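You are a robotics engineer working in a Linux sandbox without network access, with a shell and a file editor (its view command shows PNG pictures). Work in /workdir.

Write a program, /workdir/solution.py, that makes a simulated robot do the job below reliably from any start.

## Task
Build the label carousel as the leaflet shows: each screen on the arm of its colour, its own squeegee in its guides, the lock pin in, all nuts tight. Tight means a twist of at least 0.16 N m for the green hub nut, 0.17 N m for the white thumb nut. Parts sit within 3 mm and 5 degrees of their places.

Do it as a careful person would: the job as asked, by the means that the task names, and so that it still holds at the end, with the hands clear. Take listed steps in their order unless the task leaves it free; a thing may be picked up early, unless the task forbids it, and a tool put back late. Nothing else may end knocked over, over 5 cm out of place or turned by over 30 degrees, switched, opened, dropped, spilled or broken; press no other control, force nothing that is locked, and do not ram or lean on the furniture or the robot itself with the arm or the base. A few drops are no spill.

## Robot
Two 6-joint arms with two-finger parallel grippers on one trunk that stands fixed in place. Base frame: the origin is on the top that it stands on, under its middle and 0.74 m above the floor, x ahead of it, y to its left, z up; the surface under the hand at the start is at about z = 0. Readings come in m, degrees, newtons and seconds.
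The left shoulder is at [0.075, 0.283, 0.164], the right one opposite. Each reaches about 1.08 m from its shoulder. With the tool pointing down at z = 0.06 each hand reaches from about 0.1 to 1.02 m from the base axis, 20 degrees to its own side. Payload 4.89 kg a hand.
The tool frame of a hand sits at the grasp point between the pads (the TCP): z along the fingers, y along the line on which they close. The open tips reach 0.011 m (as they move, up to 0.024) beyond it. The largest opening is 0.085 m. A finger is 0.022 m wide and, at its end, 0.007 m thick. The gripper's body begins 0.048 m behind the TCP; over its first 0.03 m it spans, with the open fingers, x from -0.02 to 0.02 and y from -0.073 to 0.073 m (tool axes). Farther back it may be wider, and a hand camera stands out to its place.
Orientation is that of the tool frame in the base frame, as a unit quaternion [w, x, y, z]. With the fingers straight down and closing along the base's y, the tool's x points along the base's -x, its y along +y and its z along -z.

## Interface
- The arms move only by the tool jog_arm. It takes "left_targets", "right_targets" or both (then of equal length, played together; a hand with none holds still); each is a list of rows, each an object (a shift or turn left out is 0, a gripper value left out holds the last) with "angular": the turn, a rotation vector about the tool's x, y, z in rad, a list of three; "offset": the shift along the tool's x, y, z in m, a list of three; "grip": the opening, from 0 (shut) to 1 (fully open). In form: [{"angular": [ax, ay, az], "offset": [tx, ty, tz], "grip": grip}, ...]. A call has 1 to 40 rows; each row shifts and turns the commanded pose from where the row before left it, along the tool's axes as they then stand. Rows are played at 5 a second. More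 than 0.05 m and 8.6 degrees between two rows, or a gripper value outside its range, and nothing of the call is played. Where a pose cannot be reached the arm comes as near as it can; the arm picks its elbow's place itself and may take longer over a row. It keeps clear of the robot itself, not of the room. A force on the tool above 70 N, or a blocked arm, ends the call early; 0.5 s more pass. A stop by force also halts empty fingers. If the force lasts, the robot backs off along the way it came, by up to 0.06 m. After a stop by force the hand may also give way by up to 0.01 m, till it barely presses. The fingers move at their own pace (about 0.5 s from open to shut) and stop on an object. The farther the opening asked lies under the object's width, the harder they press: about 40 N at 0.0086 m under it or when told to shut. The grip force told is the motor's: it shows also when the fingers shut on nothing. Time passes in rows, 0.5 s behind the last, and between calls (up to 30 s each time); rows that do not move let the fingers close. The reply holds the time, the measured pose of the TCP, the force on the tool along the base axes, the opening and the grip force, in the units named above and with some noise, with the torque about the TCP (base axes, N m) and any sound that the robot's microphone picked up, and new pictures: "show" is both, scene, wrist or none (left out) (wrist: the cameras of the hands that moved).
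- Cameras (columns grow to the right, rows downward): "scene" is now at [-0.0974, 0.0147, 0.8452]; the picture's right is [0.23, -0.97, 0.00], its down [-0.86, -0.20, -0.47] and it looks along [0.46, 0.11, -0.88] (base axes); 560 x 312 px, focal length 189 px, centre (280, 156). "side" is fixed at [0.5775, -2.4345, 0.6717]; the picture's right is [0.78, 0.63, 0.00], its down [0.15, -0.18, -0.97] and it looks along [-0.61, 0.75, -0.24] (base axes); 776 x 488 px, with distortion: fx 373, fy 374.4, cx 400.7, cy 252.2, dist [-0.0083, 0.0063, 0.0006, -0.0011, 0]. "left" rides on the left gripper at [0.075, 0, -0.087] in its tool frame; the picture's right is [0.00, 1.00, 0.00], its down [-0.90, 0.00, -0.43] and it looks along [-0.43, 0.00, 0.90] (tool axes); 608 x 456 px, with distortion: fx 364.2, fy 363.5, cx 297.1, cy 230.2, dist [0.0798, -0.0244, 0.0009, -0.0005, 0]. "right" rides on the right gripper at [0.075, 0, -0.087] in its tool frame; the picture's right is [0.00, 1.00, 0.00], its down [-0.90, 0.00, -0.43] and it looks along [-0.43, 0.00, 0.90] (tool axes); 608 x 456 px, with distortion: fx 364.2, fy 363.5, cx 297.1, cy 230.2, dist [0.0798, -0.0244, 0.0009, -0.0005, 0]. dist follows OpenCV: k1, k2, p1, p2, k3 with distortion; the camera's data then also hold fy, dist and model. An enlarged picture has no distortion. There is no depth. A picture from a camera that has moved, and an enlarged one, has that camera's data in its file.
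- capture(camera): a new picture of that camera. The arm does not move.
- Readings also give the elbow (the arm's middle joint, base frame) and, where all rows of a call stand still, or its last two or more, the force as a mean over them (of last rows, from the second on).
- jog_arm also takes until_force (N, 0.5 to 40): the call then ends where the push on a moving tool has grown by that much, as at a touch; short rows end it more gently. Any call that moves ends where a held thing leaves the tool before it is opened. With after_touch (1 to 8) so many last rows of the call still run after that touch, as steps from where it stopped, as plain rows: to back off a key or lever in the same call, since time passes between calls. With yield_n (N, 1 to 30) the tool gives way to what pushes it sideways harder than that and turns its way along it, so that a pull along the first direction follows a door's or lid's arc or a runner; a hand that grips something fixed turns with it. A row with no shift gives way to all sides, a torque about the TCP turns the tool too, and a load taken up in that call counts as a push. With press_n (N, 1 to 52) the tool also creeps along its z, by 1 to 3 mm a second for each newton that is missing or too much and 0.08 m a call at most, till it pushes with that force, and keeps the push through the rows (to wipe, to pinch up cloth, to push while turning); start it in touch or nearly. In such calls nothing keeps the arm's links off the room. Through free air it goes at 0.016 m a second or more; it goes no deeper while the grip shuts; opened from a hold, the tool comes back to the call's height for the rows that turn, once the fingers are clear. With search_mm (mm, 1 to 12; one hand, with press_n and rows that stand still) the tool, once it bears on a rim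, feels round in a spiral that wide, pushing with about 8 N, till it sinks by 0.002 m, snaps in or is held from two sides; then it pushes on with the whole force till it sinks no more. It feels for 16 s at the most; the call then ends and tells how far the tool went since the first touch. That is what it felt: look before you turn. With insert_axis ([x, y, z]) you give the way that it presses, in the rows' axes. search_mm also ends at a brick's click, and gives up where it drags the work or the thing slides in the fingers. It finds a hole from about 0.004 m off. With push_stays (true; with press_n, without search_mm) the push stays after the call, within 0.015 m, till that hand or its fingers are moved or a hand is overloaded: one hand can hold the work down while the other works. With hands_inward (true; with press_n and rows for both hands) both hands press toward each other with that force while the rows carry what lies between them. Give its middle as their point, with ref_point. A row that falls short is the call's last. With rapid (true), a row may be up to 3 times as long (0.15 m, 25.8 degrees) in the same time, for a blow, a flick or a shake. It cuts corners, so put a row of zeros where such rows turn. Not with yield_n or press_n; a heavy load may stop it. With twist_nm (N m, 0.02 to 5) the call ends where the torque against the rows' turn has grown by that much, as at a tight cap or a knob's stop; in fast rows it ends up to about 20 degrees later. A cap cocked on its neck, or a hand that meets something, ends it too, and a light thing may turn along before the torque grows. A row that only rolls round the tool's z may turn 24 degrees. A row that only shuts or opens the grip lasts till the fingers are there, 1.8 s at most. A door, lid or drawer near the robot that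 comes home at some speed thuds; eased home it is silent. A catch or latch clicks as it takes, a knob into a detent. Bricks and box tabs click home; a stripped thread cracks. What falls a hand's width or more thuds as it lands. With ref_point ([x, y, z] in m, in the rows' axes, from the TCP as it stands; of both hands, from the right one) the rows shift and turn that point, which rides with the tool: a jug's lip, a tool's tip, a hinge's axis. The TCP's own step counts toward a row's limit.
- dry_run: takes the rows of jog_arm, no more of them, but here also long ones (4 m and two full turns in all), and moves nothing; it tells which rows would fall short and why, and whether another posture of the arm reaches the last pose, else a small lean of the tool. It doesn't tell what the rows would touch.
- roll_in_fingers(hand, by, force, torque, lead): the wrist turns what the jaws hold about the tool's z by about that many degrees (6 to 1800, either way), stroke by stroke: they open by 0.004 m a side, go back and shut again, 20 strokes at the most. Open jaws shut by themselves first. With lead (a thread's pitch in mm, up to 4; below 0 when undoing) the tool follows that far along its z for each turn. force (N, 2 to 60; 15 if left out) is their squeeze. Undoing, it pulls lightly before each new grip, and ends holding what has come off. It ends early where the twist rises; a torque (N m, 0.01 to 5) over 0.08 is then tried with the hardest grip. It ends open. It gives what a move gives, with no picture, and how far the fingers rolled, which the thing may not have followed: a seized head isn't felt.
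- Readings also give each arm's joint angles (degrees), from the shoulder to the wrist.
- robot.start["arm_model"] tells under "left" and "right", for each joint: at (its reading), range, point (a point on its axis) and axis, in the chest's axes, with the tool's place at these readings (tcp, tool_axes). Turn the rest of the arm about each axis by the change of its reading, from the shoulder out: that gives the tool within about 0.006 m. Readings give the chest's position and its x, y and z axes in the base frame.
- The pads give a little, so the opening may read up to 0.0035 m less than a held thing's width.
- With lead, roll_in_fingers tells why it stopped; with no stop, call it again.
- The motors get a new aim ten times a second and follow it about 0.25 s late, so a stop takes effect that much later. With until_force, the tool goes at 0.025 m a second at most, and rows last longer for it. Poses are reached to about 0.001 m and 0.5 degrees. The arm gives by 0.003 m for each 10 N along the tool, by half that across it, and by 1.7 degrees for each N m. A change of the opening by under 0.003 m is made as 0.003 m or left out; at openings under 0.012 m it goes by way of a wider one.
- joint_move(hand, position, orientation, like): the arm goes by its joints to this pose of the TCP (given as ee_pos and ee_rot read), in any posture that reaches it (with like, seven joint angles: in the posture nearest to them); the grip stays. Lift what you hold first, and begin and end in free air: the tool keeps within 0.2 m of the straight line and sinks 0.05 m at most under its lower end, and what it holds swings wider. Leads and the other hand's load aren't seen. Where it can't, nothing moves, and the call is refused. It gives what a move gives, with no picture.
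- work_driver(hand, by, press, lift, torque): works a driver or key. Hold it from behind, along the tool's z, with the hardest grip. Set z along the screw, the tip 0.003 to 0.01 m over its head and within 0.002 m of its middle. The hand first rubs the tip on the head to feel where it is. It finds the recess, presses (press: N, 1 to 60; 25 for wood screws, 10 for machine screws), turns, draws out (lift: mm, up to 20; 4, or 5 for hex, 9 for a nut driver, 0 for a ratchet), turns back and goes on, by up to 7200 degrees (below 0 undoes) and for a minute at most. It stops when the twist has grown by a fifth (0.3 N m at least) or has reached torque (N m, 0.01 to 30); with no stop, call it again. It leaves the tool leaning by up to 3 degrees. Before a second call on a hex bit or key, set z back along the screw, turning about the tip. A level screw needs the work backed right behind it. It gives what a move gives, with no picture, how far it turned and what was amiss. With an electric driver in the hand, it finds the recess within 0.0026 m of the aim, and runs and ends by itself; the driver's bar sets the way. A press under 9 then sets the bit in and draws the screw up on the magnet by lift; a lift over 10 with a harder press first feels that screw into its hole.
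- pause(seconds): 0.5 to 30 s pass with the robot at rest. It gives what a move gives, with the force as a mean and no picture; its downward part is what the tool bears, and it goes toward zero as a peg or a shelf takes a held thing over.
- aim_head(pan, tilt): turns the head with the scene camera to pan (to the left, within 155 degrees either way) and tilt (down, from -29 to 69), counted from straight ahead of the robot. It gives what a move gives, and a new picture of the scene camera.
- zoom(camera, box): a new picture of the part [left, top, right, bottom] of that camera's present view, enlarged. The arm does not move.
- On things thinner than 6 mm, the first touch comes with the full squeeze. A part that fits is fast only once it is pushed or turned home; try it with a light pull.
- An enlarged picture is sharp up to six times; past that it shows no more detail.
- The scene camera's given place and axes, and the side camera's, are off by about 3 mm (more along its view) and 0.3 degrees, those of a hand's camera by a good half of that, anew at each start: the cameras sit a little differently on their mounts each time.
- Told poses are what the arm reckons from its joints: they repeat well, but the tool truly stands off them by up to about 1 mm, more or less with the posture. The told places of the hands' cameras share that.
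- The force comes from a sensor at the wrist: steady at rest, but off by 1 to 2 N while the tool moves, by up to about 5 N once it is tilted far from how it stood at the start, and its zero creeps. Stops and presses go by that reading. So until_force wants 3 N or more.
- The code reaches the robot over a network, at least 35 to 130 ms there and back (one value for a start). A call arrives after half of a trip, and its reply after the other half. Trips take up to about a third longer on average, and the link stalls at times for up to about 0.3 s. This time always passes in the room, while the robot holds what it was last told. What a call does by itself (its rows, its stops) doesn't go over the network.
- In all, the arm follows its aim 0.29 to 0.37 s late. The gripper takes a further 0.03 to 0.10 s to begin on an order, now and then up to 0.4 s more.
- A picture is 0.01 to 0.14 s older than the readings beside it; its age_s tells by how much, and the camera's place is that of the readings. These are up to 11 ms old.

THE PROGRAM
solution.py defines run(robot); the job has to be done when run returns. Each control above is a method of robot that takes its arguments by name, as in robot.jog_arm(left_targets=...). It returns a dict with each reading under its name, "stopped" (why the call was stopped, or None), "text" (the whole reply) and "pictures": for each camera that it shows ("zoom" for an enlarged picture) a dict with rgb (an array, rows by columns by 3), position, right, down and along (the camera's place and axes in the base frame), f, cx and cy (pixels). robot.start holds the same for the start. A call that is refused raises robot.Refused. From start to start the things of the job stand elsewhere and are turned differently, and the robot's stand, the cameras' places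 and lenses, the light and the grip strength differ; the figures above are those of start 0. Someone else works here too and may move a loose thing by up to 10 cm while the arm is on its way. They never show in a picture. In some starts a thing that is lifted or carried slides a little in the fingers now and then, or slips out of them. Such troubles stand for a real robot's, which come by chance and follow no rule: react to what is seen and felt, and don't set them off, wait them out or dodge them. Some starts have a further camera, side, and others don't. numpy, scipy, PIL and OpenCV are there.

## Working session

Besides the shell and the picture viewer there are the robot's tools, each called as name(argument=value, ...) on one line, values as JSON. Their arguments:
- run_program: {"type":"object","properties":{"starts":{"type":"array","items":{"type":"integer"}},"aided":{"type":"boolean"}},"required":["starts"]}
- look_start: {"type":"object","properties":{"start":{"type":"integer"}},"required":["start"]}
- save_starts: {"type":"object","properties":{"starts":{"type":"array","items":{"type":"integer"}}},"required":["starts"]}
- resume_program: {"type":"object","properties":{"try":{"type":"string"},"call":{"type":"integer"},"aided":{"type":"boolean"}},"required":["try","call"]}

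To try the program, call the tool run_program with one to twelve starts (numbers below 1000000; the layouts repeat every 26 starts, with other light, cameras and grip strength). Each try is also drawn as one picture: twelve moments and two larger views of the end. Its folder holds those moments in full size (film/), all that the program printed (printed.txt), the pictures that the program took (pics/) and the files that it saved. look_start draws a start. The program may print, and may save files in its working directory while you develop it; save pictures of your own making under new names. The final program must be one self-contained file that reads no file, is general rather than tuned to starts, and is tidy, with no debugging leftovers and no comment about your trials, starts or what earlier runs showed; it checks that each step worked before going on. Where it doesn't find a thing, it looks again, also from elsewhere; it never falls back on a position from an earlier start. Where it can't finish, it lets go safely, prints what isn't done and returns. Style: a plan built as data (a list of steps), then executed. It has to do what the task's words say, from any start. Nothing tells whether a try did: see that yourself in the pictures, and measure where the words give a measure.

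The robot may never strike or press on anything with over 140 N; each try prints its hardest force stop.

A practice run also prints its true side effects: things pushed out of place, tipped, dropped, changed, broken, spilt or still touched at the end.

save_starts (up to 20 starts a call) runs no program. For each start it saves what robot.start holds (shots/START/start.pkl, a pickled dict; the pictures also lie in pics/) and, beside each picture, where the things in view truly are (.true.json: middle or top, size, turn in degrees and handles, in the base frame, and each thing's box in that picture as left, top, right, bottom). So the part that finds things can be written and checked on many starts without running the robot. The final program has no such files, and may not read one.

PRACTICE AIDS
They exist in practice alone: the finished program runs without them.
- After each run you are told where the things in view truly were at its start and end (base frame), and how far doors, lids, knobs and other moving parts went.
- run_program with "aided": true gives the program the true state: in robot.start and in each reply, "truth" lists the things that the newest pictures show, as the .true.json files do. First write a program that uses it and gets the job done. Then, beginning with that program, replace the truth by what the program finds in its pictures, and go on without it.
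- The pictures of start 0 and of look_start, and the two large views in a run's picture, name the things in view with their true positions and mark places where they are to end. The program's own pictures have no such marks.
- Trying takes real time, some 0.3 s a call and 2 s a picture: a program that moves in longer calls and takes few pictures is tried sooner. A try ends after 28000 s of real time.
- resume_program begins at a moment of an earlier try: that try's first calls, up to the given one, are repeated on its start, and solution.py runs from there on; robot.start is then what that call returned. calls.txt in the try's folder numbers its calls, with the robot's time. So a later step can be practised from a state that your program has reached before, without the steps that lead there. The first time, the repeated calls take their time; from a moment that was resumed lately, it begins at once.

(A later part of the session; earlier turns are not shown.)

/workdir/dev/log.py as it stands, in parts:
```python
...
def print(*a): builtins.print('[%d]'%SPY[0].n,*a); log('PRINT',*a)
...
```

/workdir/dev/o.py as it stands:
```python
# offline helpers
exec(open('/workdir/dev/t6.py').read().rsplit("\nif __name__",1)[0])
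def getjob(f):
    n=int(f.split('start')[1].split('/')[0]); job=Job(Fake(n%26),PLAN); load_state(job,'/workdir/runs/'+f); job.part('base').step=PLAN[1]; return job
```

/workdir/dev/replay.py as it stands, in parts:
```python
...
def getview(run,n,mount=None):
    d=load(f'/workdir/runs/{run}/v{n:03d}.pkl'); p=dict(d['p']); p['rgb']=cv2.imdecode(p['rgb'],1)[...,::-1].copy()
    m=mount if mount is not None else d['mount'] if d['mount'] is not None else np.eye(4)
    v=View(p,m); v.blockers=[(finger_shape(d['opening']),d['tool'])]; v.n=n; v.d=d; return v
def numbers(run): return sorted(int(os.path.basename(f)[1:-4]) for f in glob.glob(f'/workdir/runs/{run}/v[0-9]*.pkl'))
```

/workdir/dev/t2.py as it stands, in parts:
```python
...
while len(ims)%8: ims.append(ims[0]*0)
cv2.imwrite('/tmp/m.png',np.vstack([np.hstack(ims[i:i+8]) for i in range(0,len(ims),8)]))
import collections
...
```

run_program(starts=[168,170,171,172,177,179,180,156,157,160,164,165])

```text
start 168: the program ran to its end; ended at 1534 s after 761 calls; force stops 0; side effects: none; picture: runs/043_start168/film.png
truly, at the start (base frame, m): carousel base middle [0.339, 0.26, 0.047], turned -90.0 degrees; white platen middle [0.143, 0.068, 0.006], turned 59.0 degrees; brass bearing ring middle [0.635, -0.018, 0.004], turned 149.0 degrees; four-armed rotor middle [0.4, 0.498, 0.017], turned -90.0 degrees; white collar middle [0.442, 0.159, 0.004], turned -26.0 degrees; yellow screen middle [0.438, 0.075, 0.014], turned -91.0 degrees; small yellow squeegee middle [0.517, -0.019, 0.033], turned -90.0 degrees; red screen middle [0.239, 0.449, 0.014], turned 24.0 degrees; small red squeegee middle [0.449, -0.019, 0.033], turned -90.0 degrees; blue screen middle [0.528, 0.387, 0.014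], turned 179.0 degrees; small blue squeegee middle [0.551, -0.019, 0.033], turned -90.0 degrees; black screen middle [0.275, 0.117, 0.014], turned 0.0 degrees; small black squeegee middle [0.483, -0.019, 0.033], turned -90.0 degrees; orange lock pin middle [0.487, 0.259, 0.007], turned -9.0 degrees; white thumb nut middle [0.55, 0.216, 0.008], turned -108.0 degrees; exposure tube middle [0.415, -0.09, 0.02], turned -90.0 degrees
truly, at the end (base frame, m): carousel base middle [0.339, 0.26, 0.047], turned -90.0 degrees; four-armed rotor middle [0.4, 0.26, 0.071], turned -90.0 degrees; white collar middle [0.4, 0.26, 0.078], turned -15.0 degrees; yellow screen middle [0.296, 0.259, 0.076], turned -90.0 degrees; small yellow squeegee middle [0.24, 0.258, 0.091], turned -90.0 degrees; red screen middle [0.401, 0.156, 0.076], turned 0.0 degrees; small red squeegee middle [0.4, 0.1, 0.091], turned 0.0 degrees; blue screen middle [0.504, 0.259, 0.076], turned 89.0 degrees; small blue squeegee middle [0.56, 0.257, 0.091], turned -91.0 degrees; black screen middle [0.4, 0.364, 0.076], turned 180.0 degrees; small black squeegee middle [0.401, 0.419, 0.091], turned 0.0 degrees; orange lock pin middle [0.375, 0.235, 0.061], turned 53.0 degrees; green hub nut middle [0.4, 0.26, 0.09], turned -34.0 degrees; white thumb nut middle [0.4, 0.32, 0.085], turned -144.0 degrees; white thumb nut middle [0.4, 0.2, 0.085], turned -48.0 degrees; white thumb nut middle [0.46, 0.26, 0.085], turned -176.0 degrees
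truly, parts that move: light switch rocker turns from -7 (shut) to 7 (open) degrees: 7 at the start, 7 to 7 on the way, 7 at the end
[150] slide on collar (rotor): the collar is not in the fingers

start 170: the program ran to its end; ended at 1598 s after 835 calls; force stops 0; side effects: none; picture: runs/043_start170/film.png
truly, at the start (base frame, m): carousel base middle [0.259, 0.233, 0.047], turned -93.0 degrees; white platen middle [0.309, 0.04, 0.006], turned 58.0 degrees; brass bearing ring middle [0.538, -0.145, 0.004], turned -25.0 degrees; four-armed rotor middle [0.35, 0.448, 0.017], turned -90.0 degrees; white collar middle [0.203, 0.111, 0.004], turned -169.0 degrees; yellow screen middle [0.477, 0.075, 0.014], turned -2.0 degrees; small yellow squeegee middle [0.467, -0.069, 0.033], turned -90.0 degrees; red screen middle [0.04, 0.258, 0.014], turned -82.0 degrees; small red squeegee middle [0.399, -0.069, 0.033], turned -90.0 degrees; blue screen middle [0.476, 0.402, 0.014], turned 179.0 degrees; small blue squeegee middle [0.501, -0.069, 0.033], turned -90.0 degrees; black screen middle [0.15, 0.029, 0.014], turned 85.0 degrees; small black squeegee middle [0.433, -0.069, 0.033], turned -90.0 degrees; green hub nut middle [0.229, -0.21, 0.008], turned -116.0 degrees; white thumb nut middle [0.09, -0.148, 0.008], turned 105.0 degrees; white thumb nut middle [0.221, -0.071, 0.008], turned 25.0 degrees
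truly, at the end (base frame, m): carousel base middle [0.259, 0.232, 0.047], turned -93.0 degrees; white platen middle [0.192, 0.236, 0.052], turned 87.0 degrees; four-armed rotor middle [0.32, 0.228, 0.071], turned -93.0 degrees; yellow screen middle [0.216, 0.234, 0.076], turned -93.0 degrees; small yellow squeegee middle [0.161, 0.238, 0.091], turned -93.0 degrees; red screen middle [0.313, 0.124, 0.076], turned -4.0 degrees; small red squeegee middle [0.308, 0.069, 0.091], turned -4.0 degrees; blue screen middle [0.424, 0.222, 0.076], turned 86.0 degrees; small blue squeegee middle [0.479, 0.217, 0.091], turned -94.0 degrees; black screen middle [0.326, 0.332, 0.076], turned 176.0 degrees; small black squeegee middle [0.328, 0.387, 0.091], turned -4.0 degrees; orange lock pin middle [0.293, 0.205, 0.062], turned -134.0 degrees; green hub nut middle [0.32, 0.229, 0.09], turned -94.0 degrees; white thumb nut middle [0.324, 0.288, 0.085], turned 78.0 degrees; white thumb nut middle [0.317, 0.168, 0.085], turned 19.0 degrees; white thumb nut middle [0.26, 0.232, 0.085], turned -86.0 degrees

start 171: the program ran to its end; ended at 2077 s after 978 calls; force stops 0; side effects: none; picture: runs/043_start171/film.png
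truly, at the start (base frame, m): carousel base middle [0.339, 0.36, 0.047], turned -90.0 degrees; white platen middle [0.165, 0.494, 0.006], turned 12.0 degrees; brass bearing ring middle [0.124, 0.099, 0.004], turned 103.0 degrees; four-armed rotor middle [0.4, 0.598, 0.017], turned -90.0 degrees; yellow screen middle [0.454, 0.223, 0.014], turned 79.0 degrees; small yellow squeegee middle [0.517, 0.081, 0.033], turned -90.0 degrees; red screen middle [0.269, 0.504, 0.014], turned 179.0 degrees; small red squeegee middle [0.449, 0.081, 0.033], turned -90.0 degrees; blue screen middle [0.521, 0.422, 0.014], turned 177.0 degrees; small blue squeegee middle [0.551, 0.081, 0.033], turned -90.0 degrees; black screen middle [0.285, 0.217, 0.014], turned 2.0 degrees; small black squeegee middle [0.483, 0.081, 0.033], turned -90.0 degrees; orange lock pin middle [0.523, 0.637, 0.007], turned -9.0 degrees; green hub nut middle [0.696, 0.092, 0.008], turned -76.0 degrees; white thumb nut middle [0.094, 0.196, 0.008], turned -57.0 degrees; white thumb nut middle [0.164, 0.019, 0.008], turned 147.0 degrees
truly, at the end (base frame, m): carousel base middle [0.339, 0.36, 0.047], turned -90.0 degrees; white platen middle [0.272, 0.36, 0.052], turned -90.0 degrees; four-armed rotor middle [0.4, 0.36, 0.071], turned -90.0 degrees; yellow screen middle [0.296, 0.36, 0.076], turned -90.0 degrees; small yellow squeegee middle [0.241, 0.361, 0.091], turned 89.0 degrees; red screen middle [0.4, 0.256, 0.076], turned 0.0 degrees; small red squeegee middle [0.399, 0.2, 0.091], turned 179.0 degrees; blue screen middle [0.505, 0.359, 0.076], turned 90.0 degrees; small blue squeegee middle [0.56, 0.359, 0.091], turned -90.0 degrees; black screen middle [0.401, 0.464, 0.076], turned 179.0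 degrees; small black squeegee middle [0.401, 0.52, 0.091], turned -1.0 degrees; orange lock pin middle [0.374, 0.335, 0.061], turned -109.0 degrees; green hub nut middle [0.4, 0.36, 0.09], turned -78.0 degrees; white thumb nut middle [0.46, 0.36, 0.085], turned -90.0 degrees; white thumb nut middle [0.4, 0.3, 0.085], turned 116.0 degrees; white thumb nut middle [0.34, 0.36, 0.085], turned 120.0 degrees
[908] centre: the blue screen is not to be seen

start 172: the program ran to its end; ended at 1622 s after 857 calls; force stops 0; side effects: none; picture: runs/043_start172/film.png
truly, at the start (base frame, m): carousel base middle [0.345, 0.318, 0.047], turned -92.0 degrees; white platen middle [0.407, 0.197, 0.006], turned -84.0 degrees; brass bearing ring middle [0.377, 0.067, 0.004], turned -89.0 degrees; four-armed rotor middle [0.4, 0.548, 0.017], turned -90.0 degrees; white collar middle [0.532, 0.294, 0.004], turned 94.0 degrees; yellow screen middle [0.525, 0.181, 0.014], turned 7.0 degrees; small yellow squeegee middle [0.517, 0.031, 0.033], turned -90.0 degrees; red screen middle [0.24, 0.539, 0.014], turned -25.0 degrees; small red squeegee middle [0.449, 0.031, 0.033], turned -90.0 degrees; blue screen middle [0.534, 0.438, 0.014], turned 179.0 degrees; small blue squeegee middle [0.551, 0.031, 0.033], turned -90.0 degrees; black screen middle [0.288, 0.167, 0.014], turned 1.0 degrees; small black squeegee middle [0.483, 0.031, 0.033], turned -90.0 degrees; green hub nut middle [0.53, -0.045, 0.008], turned -12.0 degrees; white thumb nut middle [0.639, 0.046, 0.008], turned -101.0 degrees; white thumb nut middle [0.609, -0.05, 0.008], turned 110.0 degrees
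truly, at the end (base frame, m): carousel base middle [0.345, 0.318, 0.047], turned -92.0 degrees; white platen middle [0.278, 0.321, 0.052], turned -93.0 degrees; four-armed rotor middle [0.406, 0.315, 0.071], turned -93.0 degrees; white collar middle [0.406, 0.315, 0.078], turned 93.0 degrees; yellow screen middle [0.302, 0.32, 0.076], turned -93.0 degrees; small yellow squeegee middle [0.247, 0.321, 0.091], turned -93.0 degrees; red screen middle [0.401, 0.211, 0.076], turned -3.0 degrees; small red squeegee middle [0.398, 0.155, 0.091], turned -3.0 degrees; blue screen middle [0.51, 0.311, 0.076], turned 88.0 degrees; small blue squeegee middle [0.565, 0.308, 0.091], turned -92.0 degrees; black screen middle [0.411, 0.419, 0.076], turned 177.0 degrees; small black squeegee middle [0.414, 0.475, 0.091], turned -2.0 degrees; orange lock pin middle [0.379, 0.291, 0.061], turned -133.0 degrees; green hub nut middle [0.406, 0.316, 0.09], turned 51.0 degrees; white thumb nut middle [0.466, 0.313, 0.085], turned -40.0 degrees; white thumb nut middle [0.346, 0.318, 0.085], turned 131.0 degrees

start 177: the program ran to its end; ended at 1901 s after 903 calls; force stops 0; side effects: none; picture: runs/043_start177/film.png
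truly, at the start (base frame, m): carousel base middle [0.317, 0.464, 0.047], turned -92.0 degrees; white platen middle [0.339, 0.326, 0.006], turned -114.0 degrees; brass bearing ring middle [0.544, 0.476, 0.004], turned -51.0 degrees; four-armed rotor middle [0.4, 0.698, 0.017], turned -90.0 degrees; white collar middle [0.076, 0.233, 0.004], turned -110.0 degrees; yellow screen middle [0.525, 0.317, 0.014], turned 0.0 degrees; small yellow squeegee middle [0.517, 0.181, 0.033], turned -90.0 degrees; red screen middle [0.177, 0.644, 0.014], turned 141.0 degrees; small red squeegee middle [0.449, 0.181, 0.033], turned -90.0 degrees; blue screen middle [0.529, 0.593, 0.014], turned -180.0 degrees; small blue squeegee middle [0.551, 0.181, 0.033], turned -90.0 degrees; black screen middle [0.188, 0.289, 0.014], turned -88.0 degrees; small black squeegee middle [0.483, 0.181, 0.033], turned -90.0 degrees; green hub nut middle [0.667, 0.188, 0.008], turned -45.0 degrees; white thumb nut middle [0.54, 0.085, 0.008], turned 47.0 degrees; white thumb nut middle [0.354, 0.227, 0.008], turned 91.0 degrees
truly, at the end (base frame, m): carousel base middle [0.317, 0.464, 0.047], turned -92.0 degrees; white platen middle [0.25, 0.466, 0.052], turned -91.0 degrees; brass bearing ring middle [0.378, 0.462, 0.05], turned -42.0 degrees; four-armed rotor middle [0.378, 0.462, 0.071], turned -92.0 degrees; yellow screen middle [0.274, 0.466, 0.076], turned -92.0 degrees; small yellow squeegee middle [0.219, 0.468, 0.091], turned -92.0 degrees; red screen middle [0.374, 0.358, 0.076], turned -2.0 degrees; small red squeegee middle [0.372, 0.303, 0.091], turned -2.0 degrees; blue screen middle [0.482, 0.458, 0.076], turned 88.0 degrees; small blue squeegee middle [0.538, 0.457, 0.091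], turned -92.0 degrees; black screen middle [0.381, 0.566, 0.076], turned 178.0 degrees; small black squeegee middle [0.383, 0.622, 0.091], turned -2.0 degrees; orange lock pin middle [0.352, 0.437, 0.061], turned -116.0 degrees; green hub nut middle [0.378, 0.462, 0.09], turned -62.0 degrees; white thumb nut middle [0.38, 0.522, 0.085], turned 81.0 degrees; white thumb nut middle [0.438, 0.46, 0.085], turned 37.0 degrees
[299] slide on yellow screen (rotor): the yellow screen is not free to be taken
[391] slide on blue screen (rotor): the left arm did not get where it was sent (stopped in row 10 (left hand): the held thing left the tool; the commanded pose is now the measured one)
[391] slide on blue screen (rotor): the blue screen is not in the fingers
[451] screw on thumb nut (yellow screen): the thumb nut is not in the fingers

start 179: the program crashed; ended at 3035 s after 1154 calls; force stops 0; side effects: none; picture: runs/043_start179/film.png
truly, at the start (base frame, m): carousel base middle [0.339, 0.26, 0.047], turned -90.0 degrees; white platen middle [0.407, 0.137, 0.006], turned -81.0 degrees; brass bearing ring middle [0.634, -0.02, 0.004], turned -12.0 degrees; four-armed rotor middle [0.224, 0.482, 0.017], turned -161.0 degrees; white collar middle [0.216, -0.122, 0.004], turned 98.0 degrees; yellow screen middle [0.527, 0.169, 0.014], turned -10.0 degrees; small yellow squeegee middle [0.517, -0.019, 0.033], turned -90.0 degrees; red screen middle [0.118, 0.26, 0.014], turned 10.0 degrees; small red squeegee middle [0.449, -0.019, 0.033], turned -90.0 degrees; blue screen middle [0.498, 0.482, 0.014], turned -143.0 degrees; small blue squeegee middle [0.551, -0.019, 0.033], turned -90.0 degrees; black screen middle [0.285, 0.091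, 0.014], turned 5.0 degrees; small black squeegee middle [0.483, -0.019, 0.033], turned -90.0 degrees; orange lock pin middle [0.499, 0.305, 0.007], turned 72.0 degrees; green hub nut middle [0.149, -0.088, 0.008], turned 7.0 degrees; white thumb nut middle [0.257, -0.033, 0.008], turned 5.0 degrees
truly, at the end (base frame, m): carousel base middle [0.339, 0.26, 0.047], turned -90.0 degrees; white platen middle [0.272, 0.26, 0.052], turned -90.0 degrees; four-armed rotor middle [0.4, 0.26, 0.071], turned -92.0 degrees; yellow screen middle [0.296, 0.264, 0.076], turned -92.0 degrees; small yellow squeegee middle [0.517, -0.019, 0.033], turned -90.0 degrees; red screen middle [0.395, 0.156, 0.076], turned -4.0 degrees; small red squeegee middle [0.449, -0.019, 0.033], turned -90.0 degrees; blue screen middle [0.504, 0.259, 0.076], turned 90.0 degrees; small blue squeegee middle [0.551, -0.019, 0.033], turned -90.0 degrees; black screen middle [0.405, 0.364, 0.074], turned 177.0 degrees; small black squeegee middle [0.483, -0.019, 0.033], turned -90.0 degrees; orange lock pin middle [0.374, 0.235, 0.061], turned -145.0 degrees; green hub nut middle [0.4, 0.26, 0.09], turned 56.0 degrees; white thumb nut middle [0.309, 0.581, 0.011], turned -70.0 degrees; white thumb nut middle [0.46, 0.258, 0.085], turned 52.0 degrees; light switch rocker middle [0.25, 0.585, 0.453], turned to 7.0 degrees (shut -7.0, open 7.0)
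truly, parts that move: light switch rocker turns from -7 (shut) to 7 (open) degrees: 7 at the start, 7 to 7 on the way, 7 at the end
[605] screw on thumb nut (black screen): the thumb nut is not on the carousel
[948] screw on thumb nut (black screen): the thumb nut is not to be seen
dev cap

start 180: the program ran to its end; ended at 1601 s after 835 calls; force stops 0; side effects: none; picture: runs/043_start180/film.png
truly, at the start (base frame, m): carousel base middle [0.339, 0.31, 0.047], turned -90.0 degrees; white platen middle [0.116, 0.285, 0.006], turned -48.0 degrees; brass bearing ring middle [0.38, 0.205, 0.004], turned 143.0 degrees; four-armed rotor middle [0.4, 0.548, 0.017], turned -90.0 degrees; white collar middle [0.199, 0.064, 0.004], turned 5.0 degrees; yellow screen middle [0.525, 0.172, 0.014], turned -4.0 degrees; small yellow squeegee middle [0.517, 0.031, 0.033], turned -90.0 degrees; red screen middle [0.238, 0.482, 0.014], turned -180.0 degrees; small red squeegee middle [0.449, 0.031, 0.033], turned -90.0 degrees; blue screen middle [0.525, 0.453, 0.014], turned 180.0 degrees; small blue squeegee middle [0.551, 0.031, 0.033], turned -90.0 degrees; black screen middle [0.275, 0.167, 0.014], turned 0.0 degrees; small black squeegee middle [0.483, 0.031, 0.033], turned -90.0 degrees; orange lock pin middle [0.44, 0.128, 0.007], turned 103.0 degrees; green hub nut middle [0.57, -0.088, 0.008], turned 30.0 degrees; white thumb nut middle [0.243, 0.024, 0.008], turned -16.0 degrees
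truly, at the end (base frame, m): carousel base middle [0.339, 0.31, 0.047], turned -90.0 degrees; white platen middle [0.272, 0.31, 0.052], turned -90.0 degrees; four-armed rotor middle [0.4, 0.31, 0.071], turned -90.0 degrees; yellow screen middle [0.296, 0.309, 0.076], turned -90.0 degrees; small yellow squeegee middle [0.241, 0.31, 0.091], turned -90.0 degrees; red screen middle [0.4, 0.205, 0.076], turned 0.0 degrees; small red squeegee middle [0.401, 0.149, 0.091], turned 0.0 degrees; blue screen middle [0.505, 0.309, 0.076], turned 90.0 degrees; small blue squeegee middle [0.56, 0.309, 0.091], turned -90.0 degrees; black screen middle [0.401, 0.414, 0.076], turned 180.0 degrees; small black squeegee middle [0.401, 0.469, 0.091], turned 0.0 degrees; orange lock pin middle [0.375, 0.284, 0.061], turned -112.0 degrees; green hub nut middle [0.4, 0.31, 0.09], turned 107.0 degrees; white thumb nut middle [0.34, 0.309, 0.085], turned 9.0 degrees; white thumb nut middle [0.46, 0.31, 0.085], turned -61.0 degrees; white thumb nut middle [0.4, 0.37, 0.085], turned -172.0 degrees

start 156: the program ran to its end; ended at 1035 s after 584 calls; force stops 0; side effects: none; picture: runs/043_start156/film.png
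truly, at the start (base frame, m): carousel base middle [0.339, 0.26, 0.047], turned -90.0 degrees; white platen middle [0.379, 0.152, 0.006], turned -81.0 degrees; four-armed rotor middle [0.4, 0.498, 0.017], turned -90.0 degrees; white collar middle [0.621, -0.036, 0.004], turned 137.0 degrees; yellow screen middle [0.523, 0.124, 0.014], turned 3.0 degrees; small yellow squeegee middle [0.517, -0.019, 0.033], turned -90.0 degrees; red screen middle [0.27, 0.367, 0.014], turned 90.0 degrees; small red squeegee middle [0.449, -0.019, 0.033], turned -90.0 degrees; blue screen middle [0.528, 0.404, 0.014], turned 179.0 degrees; small blue squeegee middle [0.551, -0.019, 0.033], turned -90.0 degrees; black screen middle [0.275, 0.117, 0.014], turned 0.0 degrees; small black squeegee middle [0.483, -0.019, 0.033], turned -90.0 degrees; orange lock pin middle [0.556, 0.262, 0.007], turned 24.0 degrees; white thumb nut middle [0.54, -0.114, 0.008], turned 53.0 degrees; white thumb nut middle [0.438, 0.06, 0.008], turned -123.0 degrees; carousel leaflet middle [0.692, 0.26, 0.133], turned -90.0 degrees
truly, at the end (base frame, m): carousel base middle [0.341, 0.26, 0.047], turned -90.0 degrees; white platen middle [0.237, 0.199, 0.017], turned -141.0 degrees; four-armed rotor middle [0.402, 0.26, 0.071], turned -89.0 degrees; yellow screen middle [0.297, 0.258, 0.074], turned -89.0 degrees; small yellow squeegee middle [0.517, -0.019, 0.033], turned -90.0 degrees; red screen middle [0.402, 0.155, 0.074], turned 0.0 degrees; small red squeegee middle [0.449, -0.019, 0.033], turned -90.0 degrees; blue screen middle [0.507, 0.261, 0.074], turned 91.0 degrees; small blue squeegee middle [0.551, -0.019, 0.033], turned -90.0 degrees; black screen middle [0.278, 0.12, 0.014],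 turned -2.0 degrees; small black squeegee middle [0.483, -0.019, 0.033], turned -90.0 degrees; orange lock pin middle [0.377, 0.234, 0.062], turned -146.0 degrees; white thumb nut middle [0.54, -0.114, 0.008], turned 53.0 degrees; white thumb nut middle [0.184, 0.196, 0.008], turned -103.0 degrees; exposure box leaflet middle [0.692, -0.4, 0.133], turned -90.0 degrees; exposure box middle [0.45, -0.4, 0.038], turned -90.0 degrees
truly, parts that move: light switch rocker turns from -7 (shut) to 7 (open) degrees: 7 at the start, 7 to 7 on the way, 7 at the end
[304] slide on yellow screen (rotor): the yellow screen does not go down
[405] slide on black screen (rotor): the black screen is not free to be taken
[421] slide on black screen (rotor): the black screen is not free to be taken
[436] slide on black screen (rotor): the black screen is not free to be taken
[451] slide on black screen (rotor): the black screen is not free to be taken
[467] slide on black screen (rotor): the black screen is not free to be taken
[485] slide on black screen (rotor): the black screen is not free to be taken
[500] slide on black screen (rotor): the black screen is not free to be taken
[517] slide on black screen (rotor): the black screen is not free to be taken
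[532] slide on black screen (rotor): the black screen is not free to be taken
[552] slide on black screen (rotor): the black screen is not free to be taken
[567] slide on black screen (rotor): the black screen is not free to be taken
[582] slide on black screen (rotor): the black screen is not free to be taken
[582] FAILED 11 black screen

start 157: the program ran to its end; ended at 1720 s after 836 calls; force stops 0; side effects: none; picture: runs/043_start157/film.png
truly, at the start (base frame, m): carousel base middle [0.265, 0.21, 0.047], turned -91.0 degrees; white platen middle [0.344, 0.093, 0.006], turned -93.0 degrees; brass bearing ring middle [0.253, -0.134, 0.004], turned -143.0 degrees; four-armed rotor middle [0.421, 0.426, 0.017], turned -5.0 degrees; yellow screen middle [0.475, 0.067, 0.014], turned 0.0 degrees; small yellow squeegee middle [0.467, -0.069, 0.033], turned -90.0 degrees; red screen middle [0.233, 0.404, 0.014], turned 117.0 degrees; small red squeegee middle [0.399, -0.069, 0.033], turned -90.0 degrees; blue screen middle [0.455, 0.25, 0.014], turned -177.0 degrees; small blue squeegee middle [0.501, -0.069, 0.033], turned -90.0 degrees; black screen middle [0.24, 0.066, 0.014], turned -3.0 degrees; small black squeegee middle [0.433, -0.069, 0.033], turned -90.0 degrees; green hub nut middle [0.508, -0.15, 0.008], turned 109.0 degrees; white thumb nut middle [0.17, -0.205, 0.008], turned 94.0 degrees; exposure tube middle [0.365, -0.178, 0.02], turned -90.0 degrees; exposure tube middle [0.365, -0.216, 0.02], turned -90.0 degrees
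truly, at the end (base frame, m): carousel base middle [0.265, 0.209, 0.047], turned -92.0 degrees; white platen middle [0.199, 0.211, 0.052], turned -91.0 degrees; four-armed rotor middle [0.327, 0.207, 0.071], turned -92.0 degrees; yellow screen middle [0.222, 0.21, 0.076], turned -92.0 degrees; small yellow squeegee middle [0.167, 0.212, 0.091], turned -92.0 degrees; red screen middle [0.323, 0.103, 0.076], turned -2.0 degrees; small red squeegee middle [0.32, 0.047, 0.091], turned -2.0 degrees; blue screen middle [0.431, 0.205, 0.076], turned 89.0 degrees; small blue squeegee middle [0.486, 0.203, 0.091], turned -91.0 degrees; black screen middle [0.329, 0.312, 0.076], turned 179.0 degrees; small black squeegee middle [0.33, 0.367, 0.091], turned -2.0 degrees; orange lock pin middle [0.3, 0.183, 0.061], turned -132.0 degrees; green hub nut middle [0.326, 0.208, 0.09], turned 114.0 degrees; white thumb nut middle [0.328, 0.267, 0.085], turned 77.0 degrees; white thumb nut middle [0.325, 0.147, 0.085], turned -101.0 degrees; white thumb nut middle [0.386, 0.206, 0.085], turned -158.0 degrees
truly, parts that move: light switch rocker turns from -7 (shut) to 7 (open) degrees: 7 at the start, 7 to 7 on the way, 7 at the end

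start 160: the program ran to its end; ended at 1631 s after 828 calls; force stops 0; side effects: none; picture: runs/043_start160/film.png
truly, at the start (base frame, m): carousel base middle [0.348, 0.262, 0.047], turned -90.0 degrees; white platen middle [0.142, 0.285, 0.006], turned -166.0 degrees; brass bearing ring middle [0.399, 0.157, 0.004], turned 36.0 degrees; four-armed rotor middle [0.4, 0.498, 0.017], turned -90.0 degrees; yellow screen middle [0.513, 0.121, 0.014], turned 1.0 degrees; small yellow squeegee middle [0.517, -0.019, 0.033], turned -90.0 degrees; red screen middle [0.238, 0.429, 0.014], turned 171.0 degrees; small red squeegee middle [0.449, -0.019, 0.033], turned -90.0 degrees; blue screen middle [0.525, 0.403, 0.014], turned 180.0 degrees; small blue squeegee middle [0.551, -0.019, 0.033], turned -90.0 degrees; black screen middle [0.284, 0.07, 0.014], turned 3.0 degrees; small black squeegee middle [0.483, -0.019, 0.033], turned -90.0 degrees; white thumb nut middle [0.498, 0.261, 0.008], turned 119.0 degrees; exposure tube middle [0.415, -0.09, 0.02], turned -90.0 degrees; exposure tube middle [0.415, -0.128, 0.02], turned -90.0 degrees; exposure tube middle [0.415, -0.166, 0.02], turned -90.0 degrees
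truly, at the end (base frame, m): carousel base middle [0.348, 0.262, 0.047], turned -90.0 degrees; white platen middle [0.281, 0.262, 0.052], turned 90.0 degrees; brass bearing ring middle [0.41, 0.262, 0.05], turned 50.0 degrees; four-armed rotor middle [0.41, 0.262, 0.071], turned -90.0 degrees; yellow screen middle [0.305, 0.262, 0.076], turned -90.0 degrees; small yellow squeegee middle [0.25, 0.262, 0.091], turned -90.0 degrees; red screen middle [0.409, 0.158, 0.076], turned 0.0 degrees; small red squeegee middle [0.409, 0.102, 0.091], turned 0.0 degrees; blue screen middle [0.514, 0.261, 0.076], turned 89.0 degrees; small blue squeegee middle [0.569, 0.261, 0.091], turned -91.0 degrees; black screen middle [0.41, 0.366, 0.076], turned 180.0 degrees; small black squeegee middle [0.41, 0.422, 0.091], turned 0.0 degrees; orange lock pin middle [0.384, 0.237, 0.061], turned -122.0 degrees; green hub nut middle [0.409, 0.262, 0.09], turned -162.0 degrees; white thumb nut middle [0.41, 0.322, 0.085], turned 132.0 degrees; white thumb nut middle [0.35, 0.262, 0.085], turned 73.0 degrees
truly, parts that move: light switch rocker turns from -7 (shut) to 7 (open) degrees: 7 at the start, 7 to 7 on the way, 7 at the end
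[192] lock lock pin (rotor): the lock pin does not go down

start 164: the program ran to its end; ended at 1826 s after 884 calls; force stops 0; side effects: none; picture: runs/043_start164/film.png
truly, at the start (base frame, m): carousel base middle [0.347, 0.482, 0.047], turned -91.0 degrees; white platen middle [0.404, 0.35, 0.006], turned -80.0 degrees; brass bearing ring middle [0.285, 0.124, 0.004], turned -165.0 degrees; four-armed rotor middle [0.394, 0.677, 0.017], turned -89.0 degrees; white collar middle [0.63, 0.168, 0.004], turned -65.0 degrees; yellow screen middle [0.519, 0.333, 0.014], turned 0.0 degrees; small yellow squeegee middle [0.517, 0.181, 0.033], turned -90.0 degrees; red screen middle [0.127, 0.619, 0.014], turned -40.0 degrees; small red squeegee middle [0.449, 0.181, 0.033], turned -90.0 degrees; blue screen middle [0.525, 0.603, 0.014], turned 180.0 degrees; small blue squeegee middle [0.551, 0.181, 0.033], turned -90.0 degrees; black screen middle [0.298, 0.265, 0.014], turned -2.0 degrees; small black squeegee middle [0.483, 0.181, 0.033], turned -90.0 degrees; green hub nut middle [0.198, 0.275, 0.008], turned -3.0 degrees; white thumb nut middle [0.712, 0.208, 0.008], turned -127.0 degrees; white thumb nut middle [0.19, 0.086, 0.008], turned 36.0 degrees
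truly, at the end (base frame, m): carousel base middle [0.347, 0.481, 0.047], turned -91.0 degrees; white platen middle [0.28, 0.483, 0.052], turned -91.0 degrees; four-armed rotor middle [0.408, 0.48, 0.071], turned -91.0 degrees; yellow screen middle [0.303, 0.482, 0.076], turned -91.0 degrees; small yellow squeegee middle [0.248, 0.483, 0.091], turned -91.0 degrees; red screen middle [0.405, 0.376, 0.076], turned -2.0 degrees; small red squeegee middle [0.404, 0.32, 0.091], turned -1.0 degrees; blue screen middle [0.512, 0.478, 0.076], turned 89.0 degrees; small blue squeegee middle [0.567, 0.476, 0.091], turned -90.0 degrees; black screen middle [0.409, 0.584, 0.076], turned 180.0 degrees; small black squeegee middle [0.41, 0.64, 0.091], turned 0.0 degrees; orange lock pin middle [0.382, 0.455, 0.061], turned -98.0 degrees; green hub nut middle [0.408, 0.48, 0.09], turned 5.0 degrees; white thumb nut middle [0.468, 0.478, 0.085], turned -95.0 degrees; white thumb nut middle [0.409, 0.54, 0.085], turned -80.0 degrees; white thumb nut middle [0.348, 0.481, 0.085], turned 115.0 degrees
[177] slide on collar (rotor): the left arm did not get where it was sent (stopped in row 9 (left hand): the held thing left the tool; the commanded pose is now the measured one)
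[177] slide on collar (rotor): the collar is not in the fingers
[219] lock lock pin (rotor): the lock pin is not where it was
[357] slide on yellow screen (rotor): the left arm did not get where it was sent (stopped in row 5 (left hand): the held thing left the tool; the commanded pose is now the measured one)
[357] slide on yellow screen (rotor): the yellow screen is not in the fingers
[422] slide on blue screen (rotor): the left arm did not get where it was sent (stopped in row 6 (left hand): the held thing left the tool; the commanded pose is now the measured one)
[422] slide on blue screen (rotor): the blue screen is not in the fingers

start 165: the program ran to its end; ended at 1648 s after 853 calls; force stops 0; side effects: none; picture: runs/043_start165/film.png
truly, at the start (base frame, m): carousel base middle [0.345, 0.211, 0.047], turned -91.0 degrees; white platen middle [0.524, 0.215, 0.006], turned -81.0 degrees; brass bearing ring middle [0.35, 0.099, 0.004], turned -149.0 degrees; four-armed rotor middle [0.4, 0.448, 0.017], turned -90.0 degrees; white collar middle [0.208, 0.012, 0.004], turned -32.0 degrees; yellow screen middle [0.473, 0.072, 0.014], turned -115.0 degrees; small yellow squeegee middle [0.517, -0.069, 0.033], turned -90.0 degrees; red screen middle [0.275, 0.353, 0.014], turned 180.0 degrees; small red squeegee middle [0.449, -0.069, 0.033], turned -90.0 degrees; blue screen middle [0.537, 0.363, 0.014], turned -179.0 degrees; small blue squeegee middle [0.551, -0.069, 0.033], turned -90.0 degrees; black screen middle [0.14, 0.208, 0.014], turned 179.0 degrees; small black squeegee middle [0.483, -0.069, 0.033], turned -90.0 degrees; green hub nut middle [0.292, 0.014, 0.008], turned 159.0 degrees; white thumb nut middle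 [0.358, 0.003, 0.008], turned -13.0 degrees; white thumb nut middle [0.244, -0.177, 0.008], turned 149.0 degrees
truly, at the end (base frame, m): carousel base middle [0.345, 0.211, 0.047], turned -91.0 degrees; white platen middle [0.279, 0.212, 0.052], turned -92.0 degrees; four-armed rotor middle [0.406, 0.21, 0.071], turned -91.0 degrees; yellow screen middle [0.302, 0.212, 0.076], turned -91.0 degrees; small yellow squeegee middle [0.246, 0.212, 0.091], turned -91.0 degrees; red screen middle [0.404, 0.106, 0.076], turned -1.0 degrees; small red squeegee middle [0.403, 0.05, 0.091], turned -1.0 degrees; blue screen middle [0.51, 0.208, 0.076], turned 89.0 degrees; small blue squeegee middle [0.565, 0.207, 0.091], turned -91.0 degrees; black screen middle [0.409, 0.314, 0.076], turned 179.0 degrees; small black squeegee middle [0.41, 0.37, 0.091], turned -1.0 degrees; orange lock pin middle [0.38, 0.185, 0.063], turned -126.0 degrees; green hub nut middle [0.406, 0.21, 0.09], turned 167.0 degrees; white thumb nut middle [0.346, 0.211, 0.085], turned 142.0 degrees; white thumb nut middle [0.405, 0.15, 0.085], turned -49.0 degrees; white thumb nut middle [0.466, 0.209, 0.085], turned 26.0 degrees
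[321] slide on red screen (rotor): the red screen is not in the fingers
```

```bash
cd /workdir; grep -v "dry_run" runs/043_start156/log.txt | sed -n '/STATE 3$/,/STATE 5$/p' | cut -c1-200; echo ...;  grep -v "dry_run" runs/043_start156/log.txt | sed -n '/STATE 8$/,/STATE 9$/p' | cut -c1-200; grep -n "heard" runs/043_start156/log.txt | cut -c1-160
```

```text
[86 t156 c39] STATE 3
[86 t156 c40] WAY platen left cost 0.21 pick (381.0 152.1 23.6 yaw -171.7 lean 12.0) place (273.7 260.0 69.5 yaw 179.9 lean 12.0)
[91 t161 c40]   check platen (379.7 152.2 0.1 yaw 8.3 lean 0.0) score 0.98 n 268 col 0.22 OK
[103 t176 c40]   held score 0.99 n 244 change in tool [ 0.14 -0.19  0.39 -0.03 -0.15 -0.12] opening 55.9
[103 t176 c44]   host base score 0.66 n 163 (400.4 259.3 -0.0 yaw 179.6 lean 0.1) change [-0.11  0.34  0.22  0.02  0.07 -0.22] 2 views
[106 t183 c44]      > jog_arm {'until_force': 5} touch
[106 t183 c44]   lower off [ 0.13 -0.45  0.02] F [0.  0.2 0.9] M [ 0.   -0.01  0.02] open 55.9
[109 t186 c44]   placed platen score 0.87 n 237 (272.3 260.0 46.3 yaw -0.3 lean 0.7) target (272.4 260.2 46.0 yaw 179.6 lean 0.0)
[109 t186 c44] STATE 4
[109 t186 c45] WAY rotor left cost 0.55 pick (399.2 496.1 35.3 yaw -112.7 lean 12.0) place (399.5 257.2 89.2 yaw -112.9 lean 12.0)
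[113 t192 c45]   check rotor (400.0 498.0 0.0 yaw 179.8 lean 0.0) score 0.83 n 569 col 0.40 OK
[124 t207 c46]   held score 0.86 n 436 change in tool [ 0.02 -0.32 -0.07  0.04 -0.13  0.02] opening 22.1
[124 t207 c46]   host base score 0.82 n 229 (400.1 260.0 -0.3 yaw 179.8 lean 0.1) change [ 0.29 -0.75 -0.28  0.    0.05  0.16] 2 views
[128 t214 c46]      > jog_arm {'until_force': 5} touch
[128 t214 c46]   lower off [0.22 0.41 0.08] F [ 0.   0.1 -1.4] M [-0.04  0.01  0.02] open 22.1
[131 t217 c47]   placed rotor score 0.83 n 552 (400.1 260.2 53.9 yaw 179.4 lean 0.1) target (400.1 260.1 54.0 yaw 179.8 lean 0.0)
[131 t217 c47] STATE 5
...
[274 t477 c56] STATE 8
[274 t477 c56] WAY yellow screen right cost 0.05 pick (521.7 164.5 26.9 yaw -87.2 lean 0.0) place (338.6 260.5 88.8 yaw 179.5 lean 0.0)
[278 t483 c57]   check yellow screen (518.2 228.2 0.1 yaw -87.3 lean 0.1) score 0.97 n 370 col 0.53 OK
[290 t500 c57]   held score 0.96 n 314 change in tool [ 0.05  0.33  0.05 -0.03 -0.09 -0.17] opening 24.0
[290 t500 c57]   host rotor score 0.83 n 351 (402.7 259.6 54.6 yaw 179.3 lean 1.3) change [-1.05  0.35  0.62 -1.06  0.72 -0.15] 2 views
[294 t505 c58]      > jog_arm {'until_force': 5} touch
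[294 t505 c58]   lower off [-0.14 -0.06 24.69] F [0.4 0.2 1.8] M [-0.02 -0.03  0.  ] open 24.0
[297 t508 c58]      > jog_arm {'until_force': 5} touch
[297 t508 c58]   lower off [-0.14  0.44 24.59] F [ 1.5 -0.6  2. ] M [ 0.04  0.07 -0.03] open 24.0
[298 t513 c58]      > jog_arm {'press_n': 8, 'search_mm': 3} the right tool went since the first touch: [-0.0006, -0.0006, -0.0204] | stopped in row 3 (right hand): it sank and bears again, or is held
[300 t514 c58]      > jog_arm {'until_force': 5} touch
[300 t514 c58]   lower off [-0.74 -0.16  3.99] F [0.8 0.1 1.4] M [ 0.01  0.11 -0.01] open 24.0
[303 t516 c58]      > jog_arm {'until_force': 5} touch
[303 t516 c58]   lower off [-0.64  0.04  3.99] F [0.7 0.1 1.7] M [0.02 0.08 0.  ] open 24.0
[304 t519 c58] PRINT slide on yellow screen (rotor): the yellow screen does not go down
[309 t524 c58]   held score 0.95 n 308 change in tool [-0.19 -0.01 -0.    0.02  1.84  0.11] opening 24.0
[309 t524 c58]   host rotor score 0.81 n 348 (403.1 259.3 54.5 yaw 178.8 lean 1.3) change [-0.45  0.22 -0.17 -0.02 -0.06 -0.53] 2 views
[312 t527 c58]      > jog_arm {'until_force': 5} touch
[312 t527 c58]   lower off [-0.14  0.17 24.5 ] F [ 1.  -0.6  1.3] M [0.05 0.05 0.  ] open 24.0
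[315 t530 c58]      > jog_arm {'until_force': 5} touch
[315 t530 c58]   lower off [-0.04  0.47 24.2 ] F [ 1.4 -0.7  2.5] M [0.01 0.04 0.  ] open 24.0
[316 t535 c58]      > jog_arm {'press_n': 8, 'search_mm': 3} the right tool went since the first touch: [-0.0008, -0.0011, -0.0203] | stopped in row 3 (right hand): it sank and bears again, or is held
[318 t536 c58]      > jog_arm {'until_force': 5} touch
[318 t536 c58]   lower off [-1.04 -0.33  3.8 ] F [0.3 0.2 0.9] M [0.   0.08 0.  ] open 24.0
[321 t539 c58]   lower off [-1.14 -0.43 -1.1 ] F [ 0.3  0.  -0.4] M [-0.01  0.04  0.01] open 24.0
[324 t542 c59]   placed yellow screen score 0.92 n 332 (402.2 258.9 66.6 yaw 178.9 lean 4.0) target (403.1 259.3 62.0 yaw 178.8 lean 0.0)
[324 t542 c59] STATE 9
122:[210 t329 c54]      > jog_arm {'press_n': 30} heard: snap
```

```bash
cd /workdir && grep -v "dry_run" runs/043_start179/log.txt | sed -n '/STATE 15$/,/is not on the carousel/p' | cut -c1-230
```

```text
[509 t1012 c86] STATE 15
[509 t1012 c87] WAY thumb nut right cost 0.91 pick (106.5 -14.5 30.7 yaw -180.0 lean 24.0) place (253.1 66.1 30.7 yaw -120.0 lean 24.0)
[513 t1018 c87]   check thumb nut (100.2 -15.5 -0.0 yaw 0.0 lean 0.0) score 0.93 n 122 col 0.47 OK
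[523 t1032 c87]   held score 0.92 n 115 change in tool [-0.13 -0.24 -0.03  0.01  0.13  0.09] opening 23.4
[527 t1038 c87]      > jog_arm {'until_force': 5} touch
[530 t1041 c87]   check thumb nut (251.0 62.1 -0.0 yaw 60.0 lean 0.0) score 0.96 n 126 col 0.69 OK
[530 t1041 c88] WAY thumb nut right cost 0.00 pick (251.0 62.1 28.3 yaw -120.0 lean 0.0) place (400.5 320.2 106.3 yaw -119.9 lean 0.0)
[534 t1045 c88]   check thumb nut (250.7 62.2 -0.0 yaw 60.0 lean 0.0) score 0.96 n 130 col 0.74 OK
[545 t1060 c88]   held score 0.95 n 117 change in tool [-1.82 -0.46 -0.91 -0.02 -0.58  0.01] opening 22.0
[545 t1060 c89]   host black screen score 0.86 n 509 (399.0 259.8 65.3 yaw 87.3 lean 2.9) change [-0.09  1.74  0.46  0.55 -0.06 -2.74] 2 views
[549 t1065 c89]      > jog_arm {'until_force': 5} touch
[549 t1065 c89]   lower off [-0.19  0.12  7.49] F [-0.1  0.   0.3] M [ 0.01 -0.05  0.03] open 22.0
[550 t1066 c89] spin 0.0 None [ 0.03 -0.03  0.04] [ 0.  -0.2  0.1]
[555 t1076 c89] spin 320.0 None [ 0.1  -0.09  0.02] [-0.5 -0.7 -1.2]
[560 t1086 c89] spin 320.0 None [-0.02 -0.07  0.02] [-0.4  0.2 -0.7]
[565 t1097 c89] spin 320.0 None [-0.03 -0.01  0.01] [ 0.   0.3 -1. ]
[570 t1108 c89] spin 320.0 None [-0.03 -0.02  0.02] [-0.1  0.3 -0.9]
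[575 t1119 c89] spin 320.0 None [0.03 0.02 0.02] [ 0.1 -0.2 -0.9]
[580 t1130 c89] spin 320.0 None [-0.05 -0.03  0.01] [-0.2  0.4 -1.2]
[585 t1140 c89] spin 320.0 None [ 0.   -0.11  0.01] [-0.8  0.1 -1. ]
[590 t1150 c89] spin 131.69527950664832 None [-0.12 -0.04  0.01] [-0.2  0.9 -1.1]
[594 t1212 c89]      > roll_in_fingers {'hand': 'right', 'by': 720, 'lead': 1.0, 'torque': 0.25} fingers rolled: 720.0 | strokes: 8
[595 t1279 c89]      > roll_in_fingers {'hand': 'right', 'by': 720, 'lead': 1.0, 'torque': 0.25} fingers rolled: 636.0 | strokes: 10
[596 t1326 c89]      > roll_in_fingers {'hand': 'right', 'by': 720, 'lead': 1.0, 'torque': 0.25} fingers rolled: 720.0 | strokes: 5
[597 t1372 c89]      > roll_in_fingers {'hand': 'right', 'by': 720, 'lead': 1.0, 'torque': 0.25} fingers rolled: 720.0 | strokes: 5
[599 t1374 c90]   placed thumb nut score 0.40 n 47 (401.6 320.4 72.3 yaw 87.3 lean 0.2) target (401.7 320.1 78.0 yaw 87.3 lean 0.0)
[602 t1382 c91]   placed thumb nut score 0.33 n 43 (405.2 320.3 76.6 yaw 87.4 lean 0.2) target (401.7 320.1 78.0 yaw 87.3 lean 0.0)
[605 t1387 c91]   placed thumb nut score 0.37 n 49 (404.4 320.9 76.7 yaw 87.5 lean 0.2) target (401.7 320.1 78.0 yaw 87.3 lean 0.0)
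[605 t1387 c91] PRINT screw on thumb nut (black screen): the thumb nut is not on the carousel
```

```bash
cd /workdir && grep -v "dry_run" runs/043_start156/log.txt | sed -n '/STATE 5$/,/STATE 8$/p' | cut -c1-200; cat > /tmp/g.py <<'E'
exec(open("/workdir/dev/o.py").read())
run='043_start156'
ns=[n for n in numbers(run) if 100<n<=330]; print(ns)
def lab(n):
    im=cv2.resize(getview(run,n).rgb[...,::-1],(266,200)); cv2.putText(im,str(n),(5,20),0,0.7,(0,255,255),2); return im
ims=[lab(n) for n in ns[:24]]; ims+=[ims[0]*0]*(24-len(ims))
cv2.imwrite('/tmp/m.png',np.vstack([np.hstack(ims[i:i+6]) for i in (0,6,12,18)]))
E
python /tmp/g.py
```

```text
[131 t217 c47] STATE 5
[131 t217 c47] WAY collar left cost 0.01 pick (620.8 -37.2 25.2 yaw 120.0 lean 0.0) place (400.1 260.2 99.2 yaw 179.4 lean 0.0)
[136 t226 c48]   check collar (621.3 -36.2 0.1 yaw -60.0 lean 0.0) score 0.98 n 142 col 0.19 OK
[146 t240 c48]   held score 0.89 n 90 change in tool [ 0.58 -0.81 -0.17  0.09 -0.33 -0.02] opening 24.0
[146 t240 c48]   host rotor score 0.90 n 350 (400.0 260.1 54.3 yaw 179.4 lean 0.1) change [ 0.05  0.09  0.34 -0.1   0.01  0.03] 1 views
[150 t246 c48]      > jog_arm {'until_force': 5} touch
[150 t246 c48]   lower off [0.34 0.29 0.13] F [0.1 0.1 1.1] M [ 0.   -0.06  0.  ] open 24.0
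[153 t250 c48]   placed collar score 0.97 n 132 (400.5 260.4 74.2 yaw -0.4 lean 0.1) target (400.0 260.1 74.0 yaw 179.4 lean 0.0)
[153 t250 c48] STATE 6
[153 t250 c50] WAY lock pin left cost 2.44 pick (562.8 248.9 25.7 yaw 116.6 lean 0.0) place (301.4 -24.2 25.7 yaw 150.0 lean 0.0)
[157 t256 c50]   check lock pin (557.2 260.4 7.0 yaw -63.5 lean 90.0) score 0.85 n 118 col 0.71 OK
[167 t270 c50]   held score 0.85 n 83 change in tool [-0.27 -0.31  0.41  0.03  0.3  -0.36] opening 13.7
[171 t276 c50]      > jog_arm {'until_force': 5} touch
[174 t279 c50]   check lock pin (290.7 -18.8 7.0 yaw -30.4 lean 90.0) score 0.88 n 123 col 0.60 OK
[174 t279 c50] WAY lock pin left cost 1.77 pick (309.0 -29.8 26.4 yaw 149.2 lean 45.0) place (360.4 221.3 89.3 yaw -135.6 lean 45.0)
[178 t284 c52]   check lock pin (290.4 -19.2 7.0 yaw 148.8 lean 90.0) score 0.78 n 99 col 0.60 OK
[187 t300 c53]   held score 0.73 n 56 change in tool [-0.29  0.48  0.12 -0.31  0.4   0.81] opening 13.7
[187 t300 c53]   host rotor score 0.82 n 474 (400.1 260.4 54.2 yaw 179.5 lean 0.1) change [-0.09 -0.29 -0.1  -0.03 -0.03  0.05] 1 views
[191 t305 c53]      > jog_arm {'until_force': 5} touch
[191 t305 c53]   lower off [ 0.72 -0.37 16.81] F [0.3 0.6 0.9] M [-0.12  0.09 -0.08] open 13.7
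[194 t308 c53]   lower off [ 0.72 -0.57 12.61] F [-1.5  2.9  8.7] M [ 0.01  0.02 -0.06] open 13.7
[197 t310 c53]      > jog_arm {'until_force': 5} touch
[197 t310 c53]   lower off [ 1.62 -0.97 12.21] F [1.7 1.  0.3] M [-0.19  0.01 -0.15] open 13.7
[200 t313 c53]   lower off [ 2.02 -0.77  7.11] F [ 0.5 -0.3  8.6] M [-0.11 -0.03 -0.15] open 13.7
[208 t325 c54]      > jog_arm {'until_force': 5} touch
[209 t327 c54]   lower off [ 0.79 -0.31  5.16] F [-1.3  0.1 15.8] M [ 0.03  0.07 -0.02] open 0.0
[210 t329 c54]      > jog_arm {'press_n': 30} heard: snap
[210 t329 c54]   lower off [ 1.19 -0.31 -0.94] F [-4.2  1.1 28.8] M [-0.05  0.17 -0.05] open 0.0
[214 t333 c54]   placed lock pin score 0.85 n 78 (376.7 234.1 62.5 yaw -135.5 lean 1.3) target (374.5 235.0 62.0 yaw 179.8 lean 0.0)
[214 t333 c54] STATE 7
[214 t333 c54] WAY hub nut right cost 0.20 pick (140.4 128.5 27.5 yaw -90.0 lean 0.0) place (400.1 260.4 110.0 yaw -120.2 lean 0.0)
[221 t349 c55]   check hub nut (139.8 128.1 0.0 yaw 90.0 lean 0.0) score 0.94 n 161 col 0.67 OK
[233 t365 c55]   held score 0.91 n 144 change in tool [ 0.04  0.4  -0.3   0.03  0.34  0.05] opening 32.4
[233 t365 c55]   host rotor score 0.84 n 675 (401.9 260.2 54.4 yaw 179.5 lean 1.8) change [-1.81  0.18  0.14 -1.23  1.31 -0.3 ] 2 views
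[237 t370 c56]      > jog_arm {'until_force': 5} touch
[237 t370 c56]   lower off [0.59 0.05 7.42] F [0.  0.  1.5] M [0.03 0.   0.03] open 31.9
[238 t372 c56] spin 170.0 None [-0.21 -0.26  0.04] [-2.9 -2.1  1. ]
[243 t384 c56] spin 330.0 None [-0.02  0.05  0.05] [ 0.9 -2.6  0.8]
[248 t396 c56] spin 330.0 None [0.02 0.1  0.02] [ 0.3 -0.1  0. ]
[253 t408 c56] spin 330.0 None [-0.07  0.05  0.02] [ 4.1 -0.2 -0.2]
[258 t420 c56] spin 330.0 None [0.03 0.08 0.01] [ 1.2 -3.3  2.2]
[263 t433 c56] spin 330.0 None [-0.03  0.05  0.03] [ 0.6 -2.7  3.3]
[268 t443 c56] spin 58.97058092726471 None [ 0.13 -0.11  0.02] [0.  0.3 3.1]
[272 t475 c56]      > roll_in_fingers {'hand': 'right', 'by': 720, 'lead': 1.25, 'torque': 0.24} fingers rolled: 249.0 | strokes: 4 | stopped: the twist at the wrist rose to the torque asked for
[274 t477 c56]   placed hub nut score 0.93 n 159 (402.1 260.0 82.6 yaw 179.5 lean 0.6) target (401.6 259.9 82.5 yaw 179.5 lean 0.0)
[274 t477 c56] STATE 8
[101, 103, 109, 113, 122, 124, 131, 136, 146, 153, 157, 167, 174, 178, 187, 214, 221, 231, 233, 274, 278, 288, 290, 307, 309, 324, 328]
```

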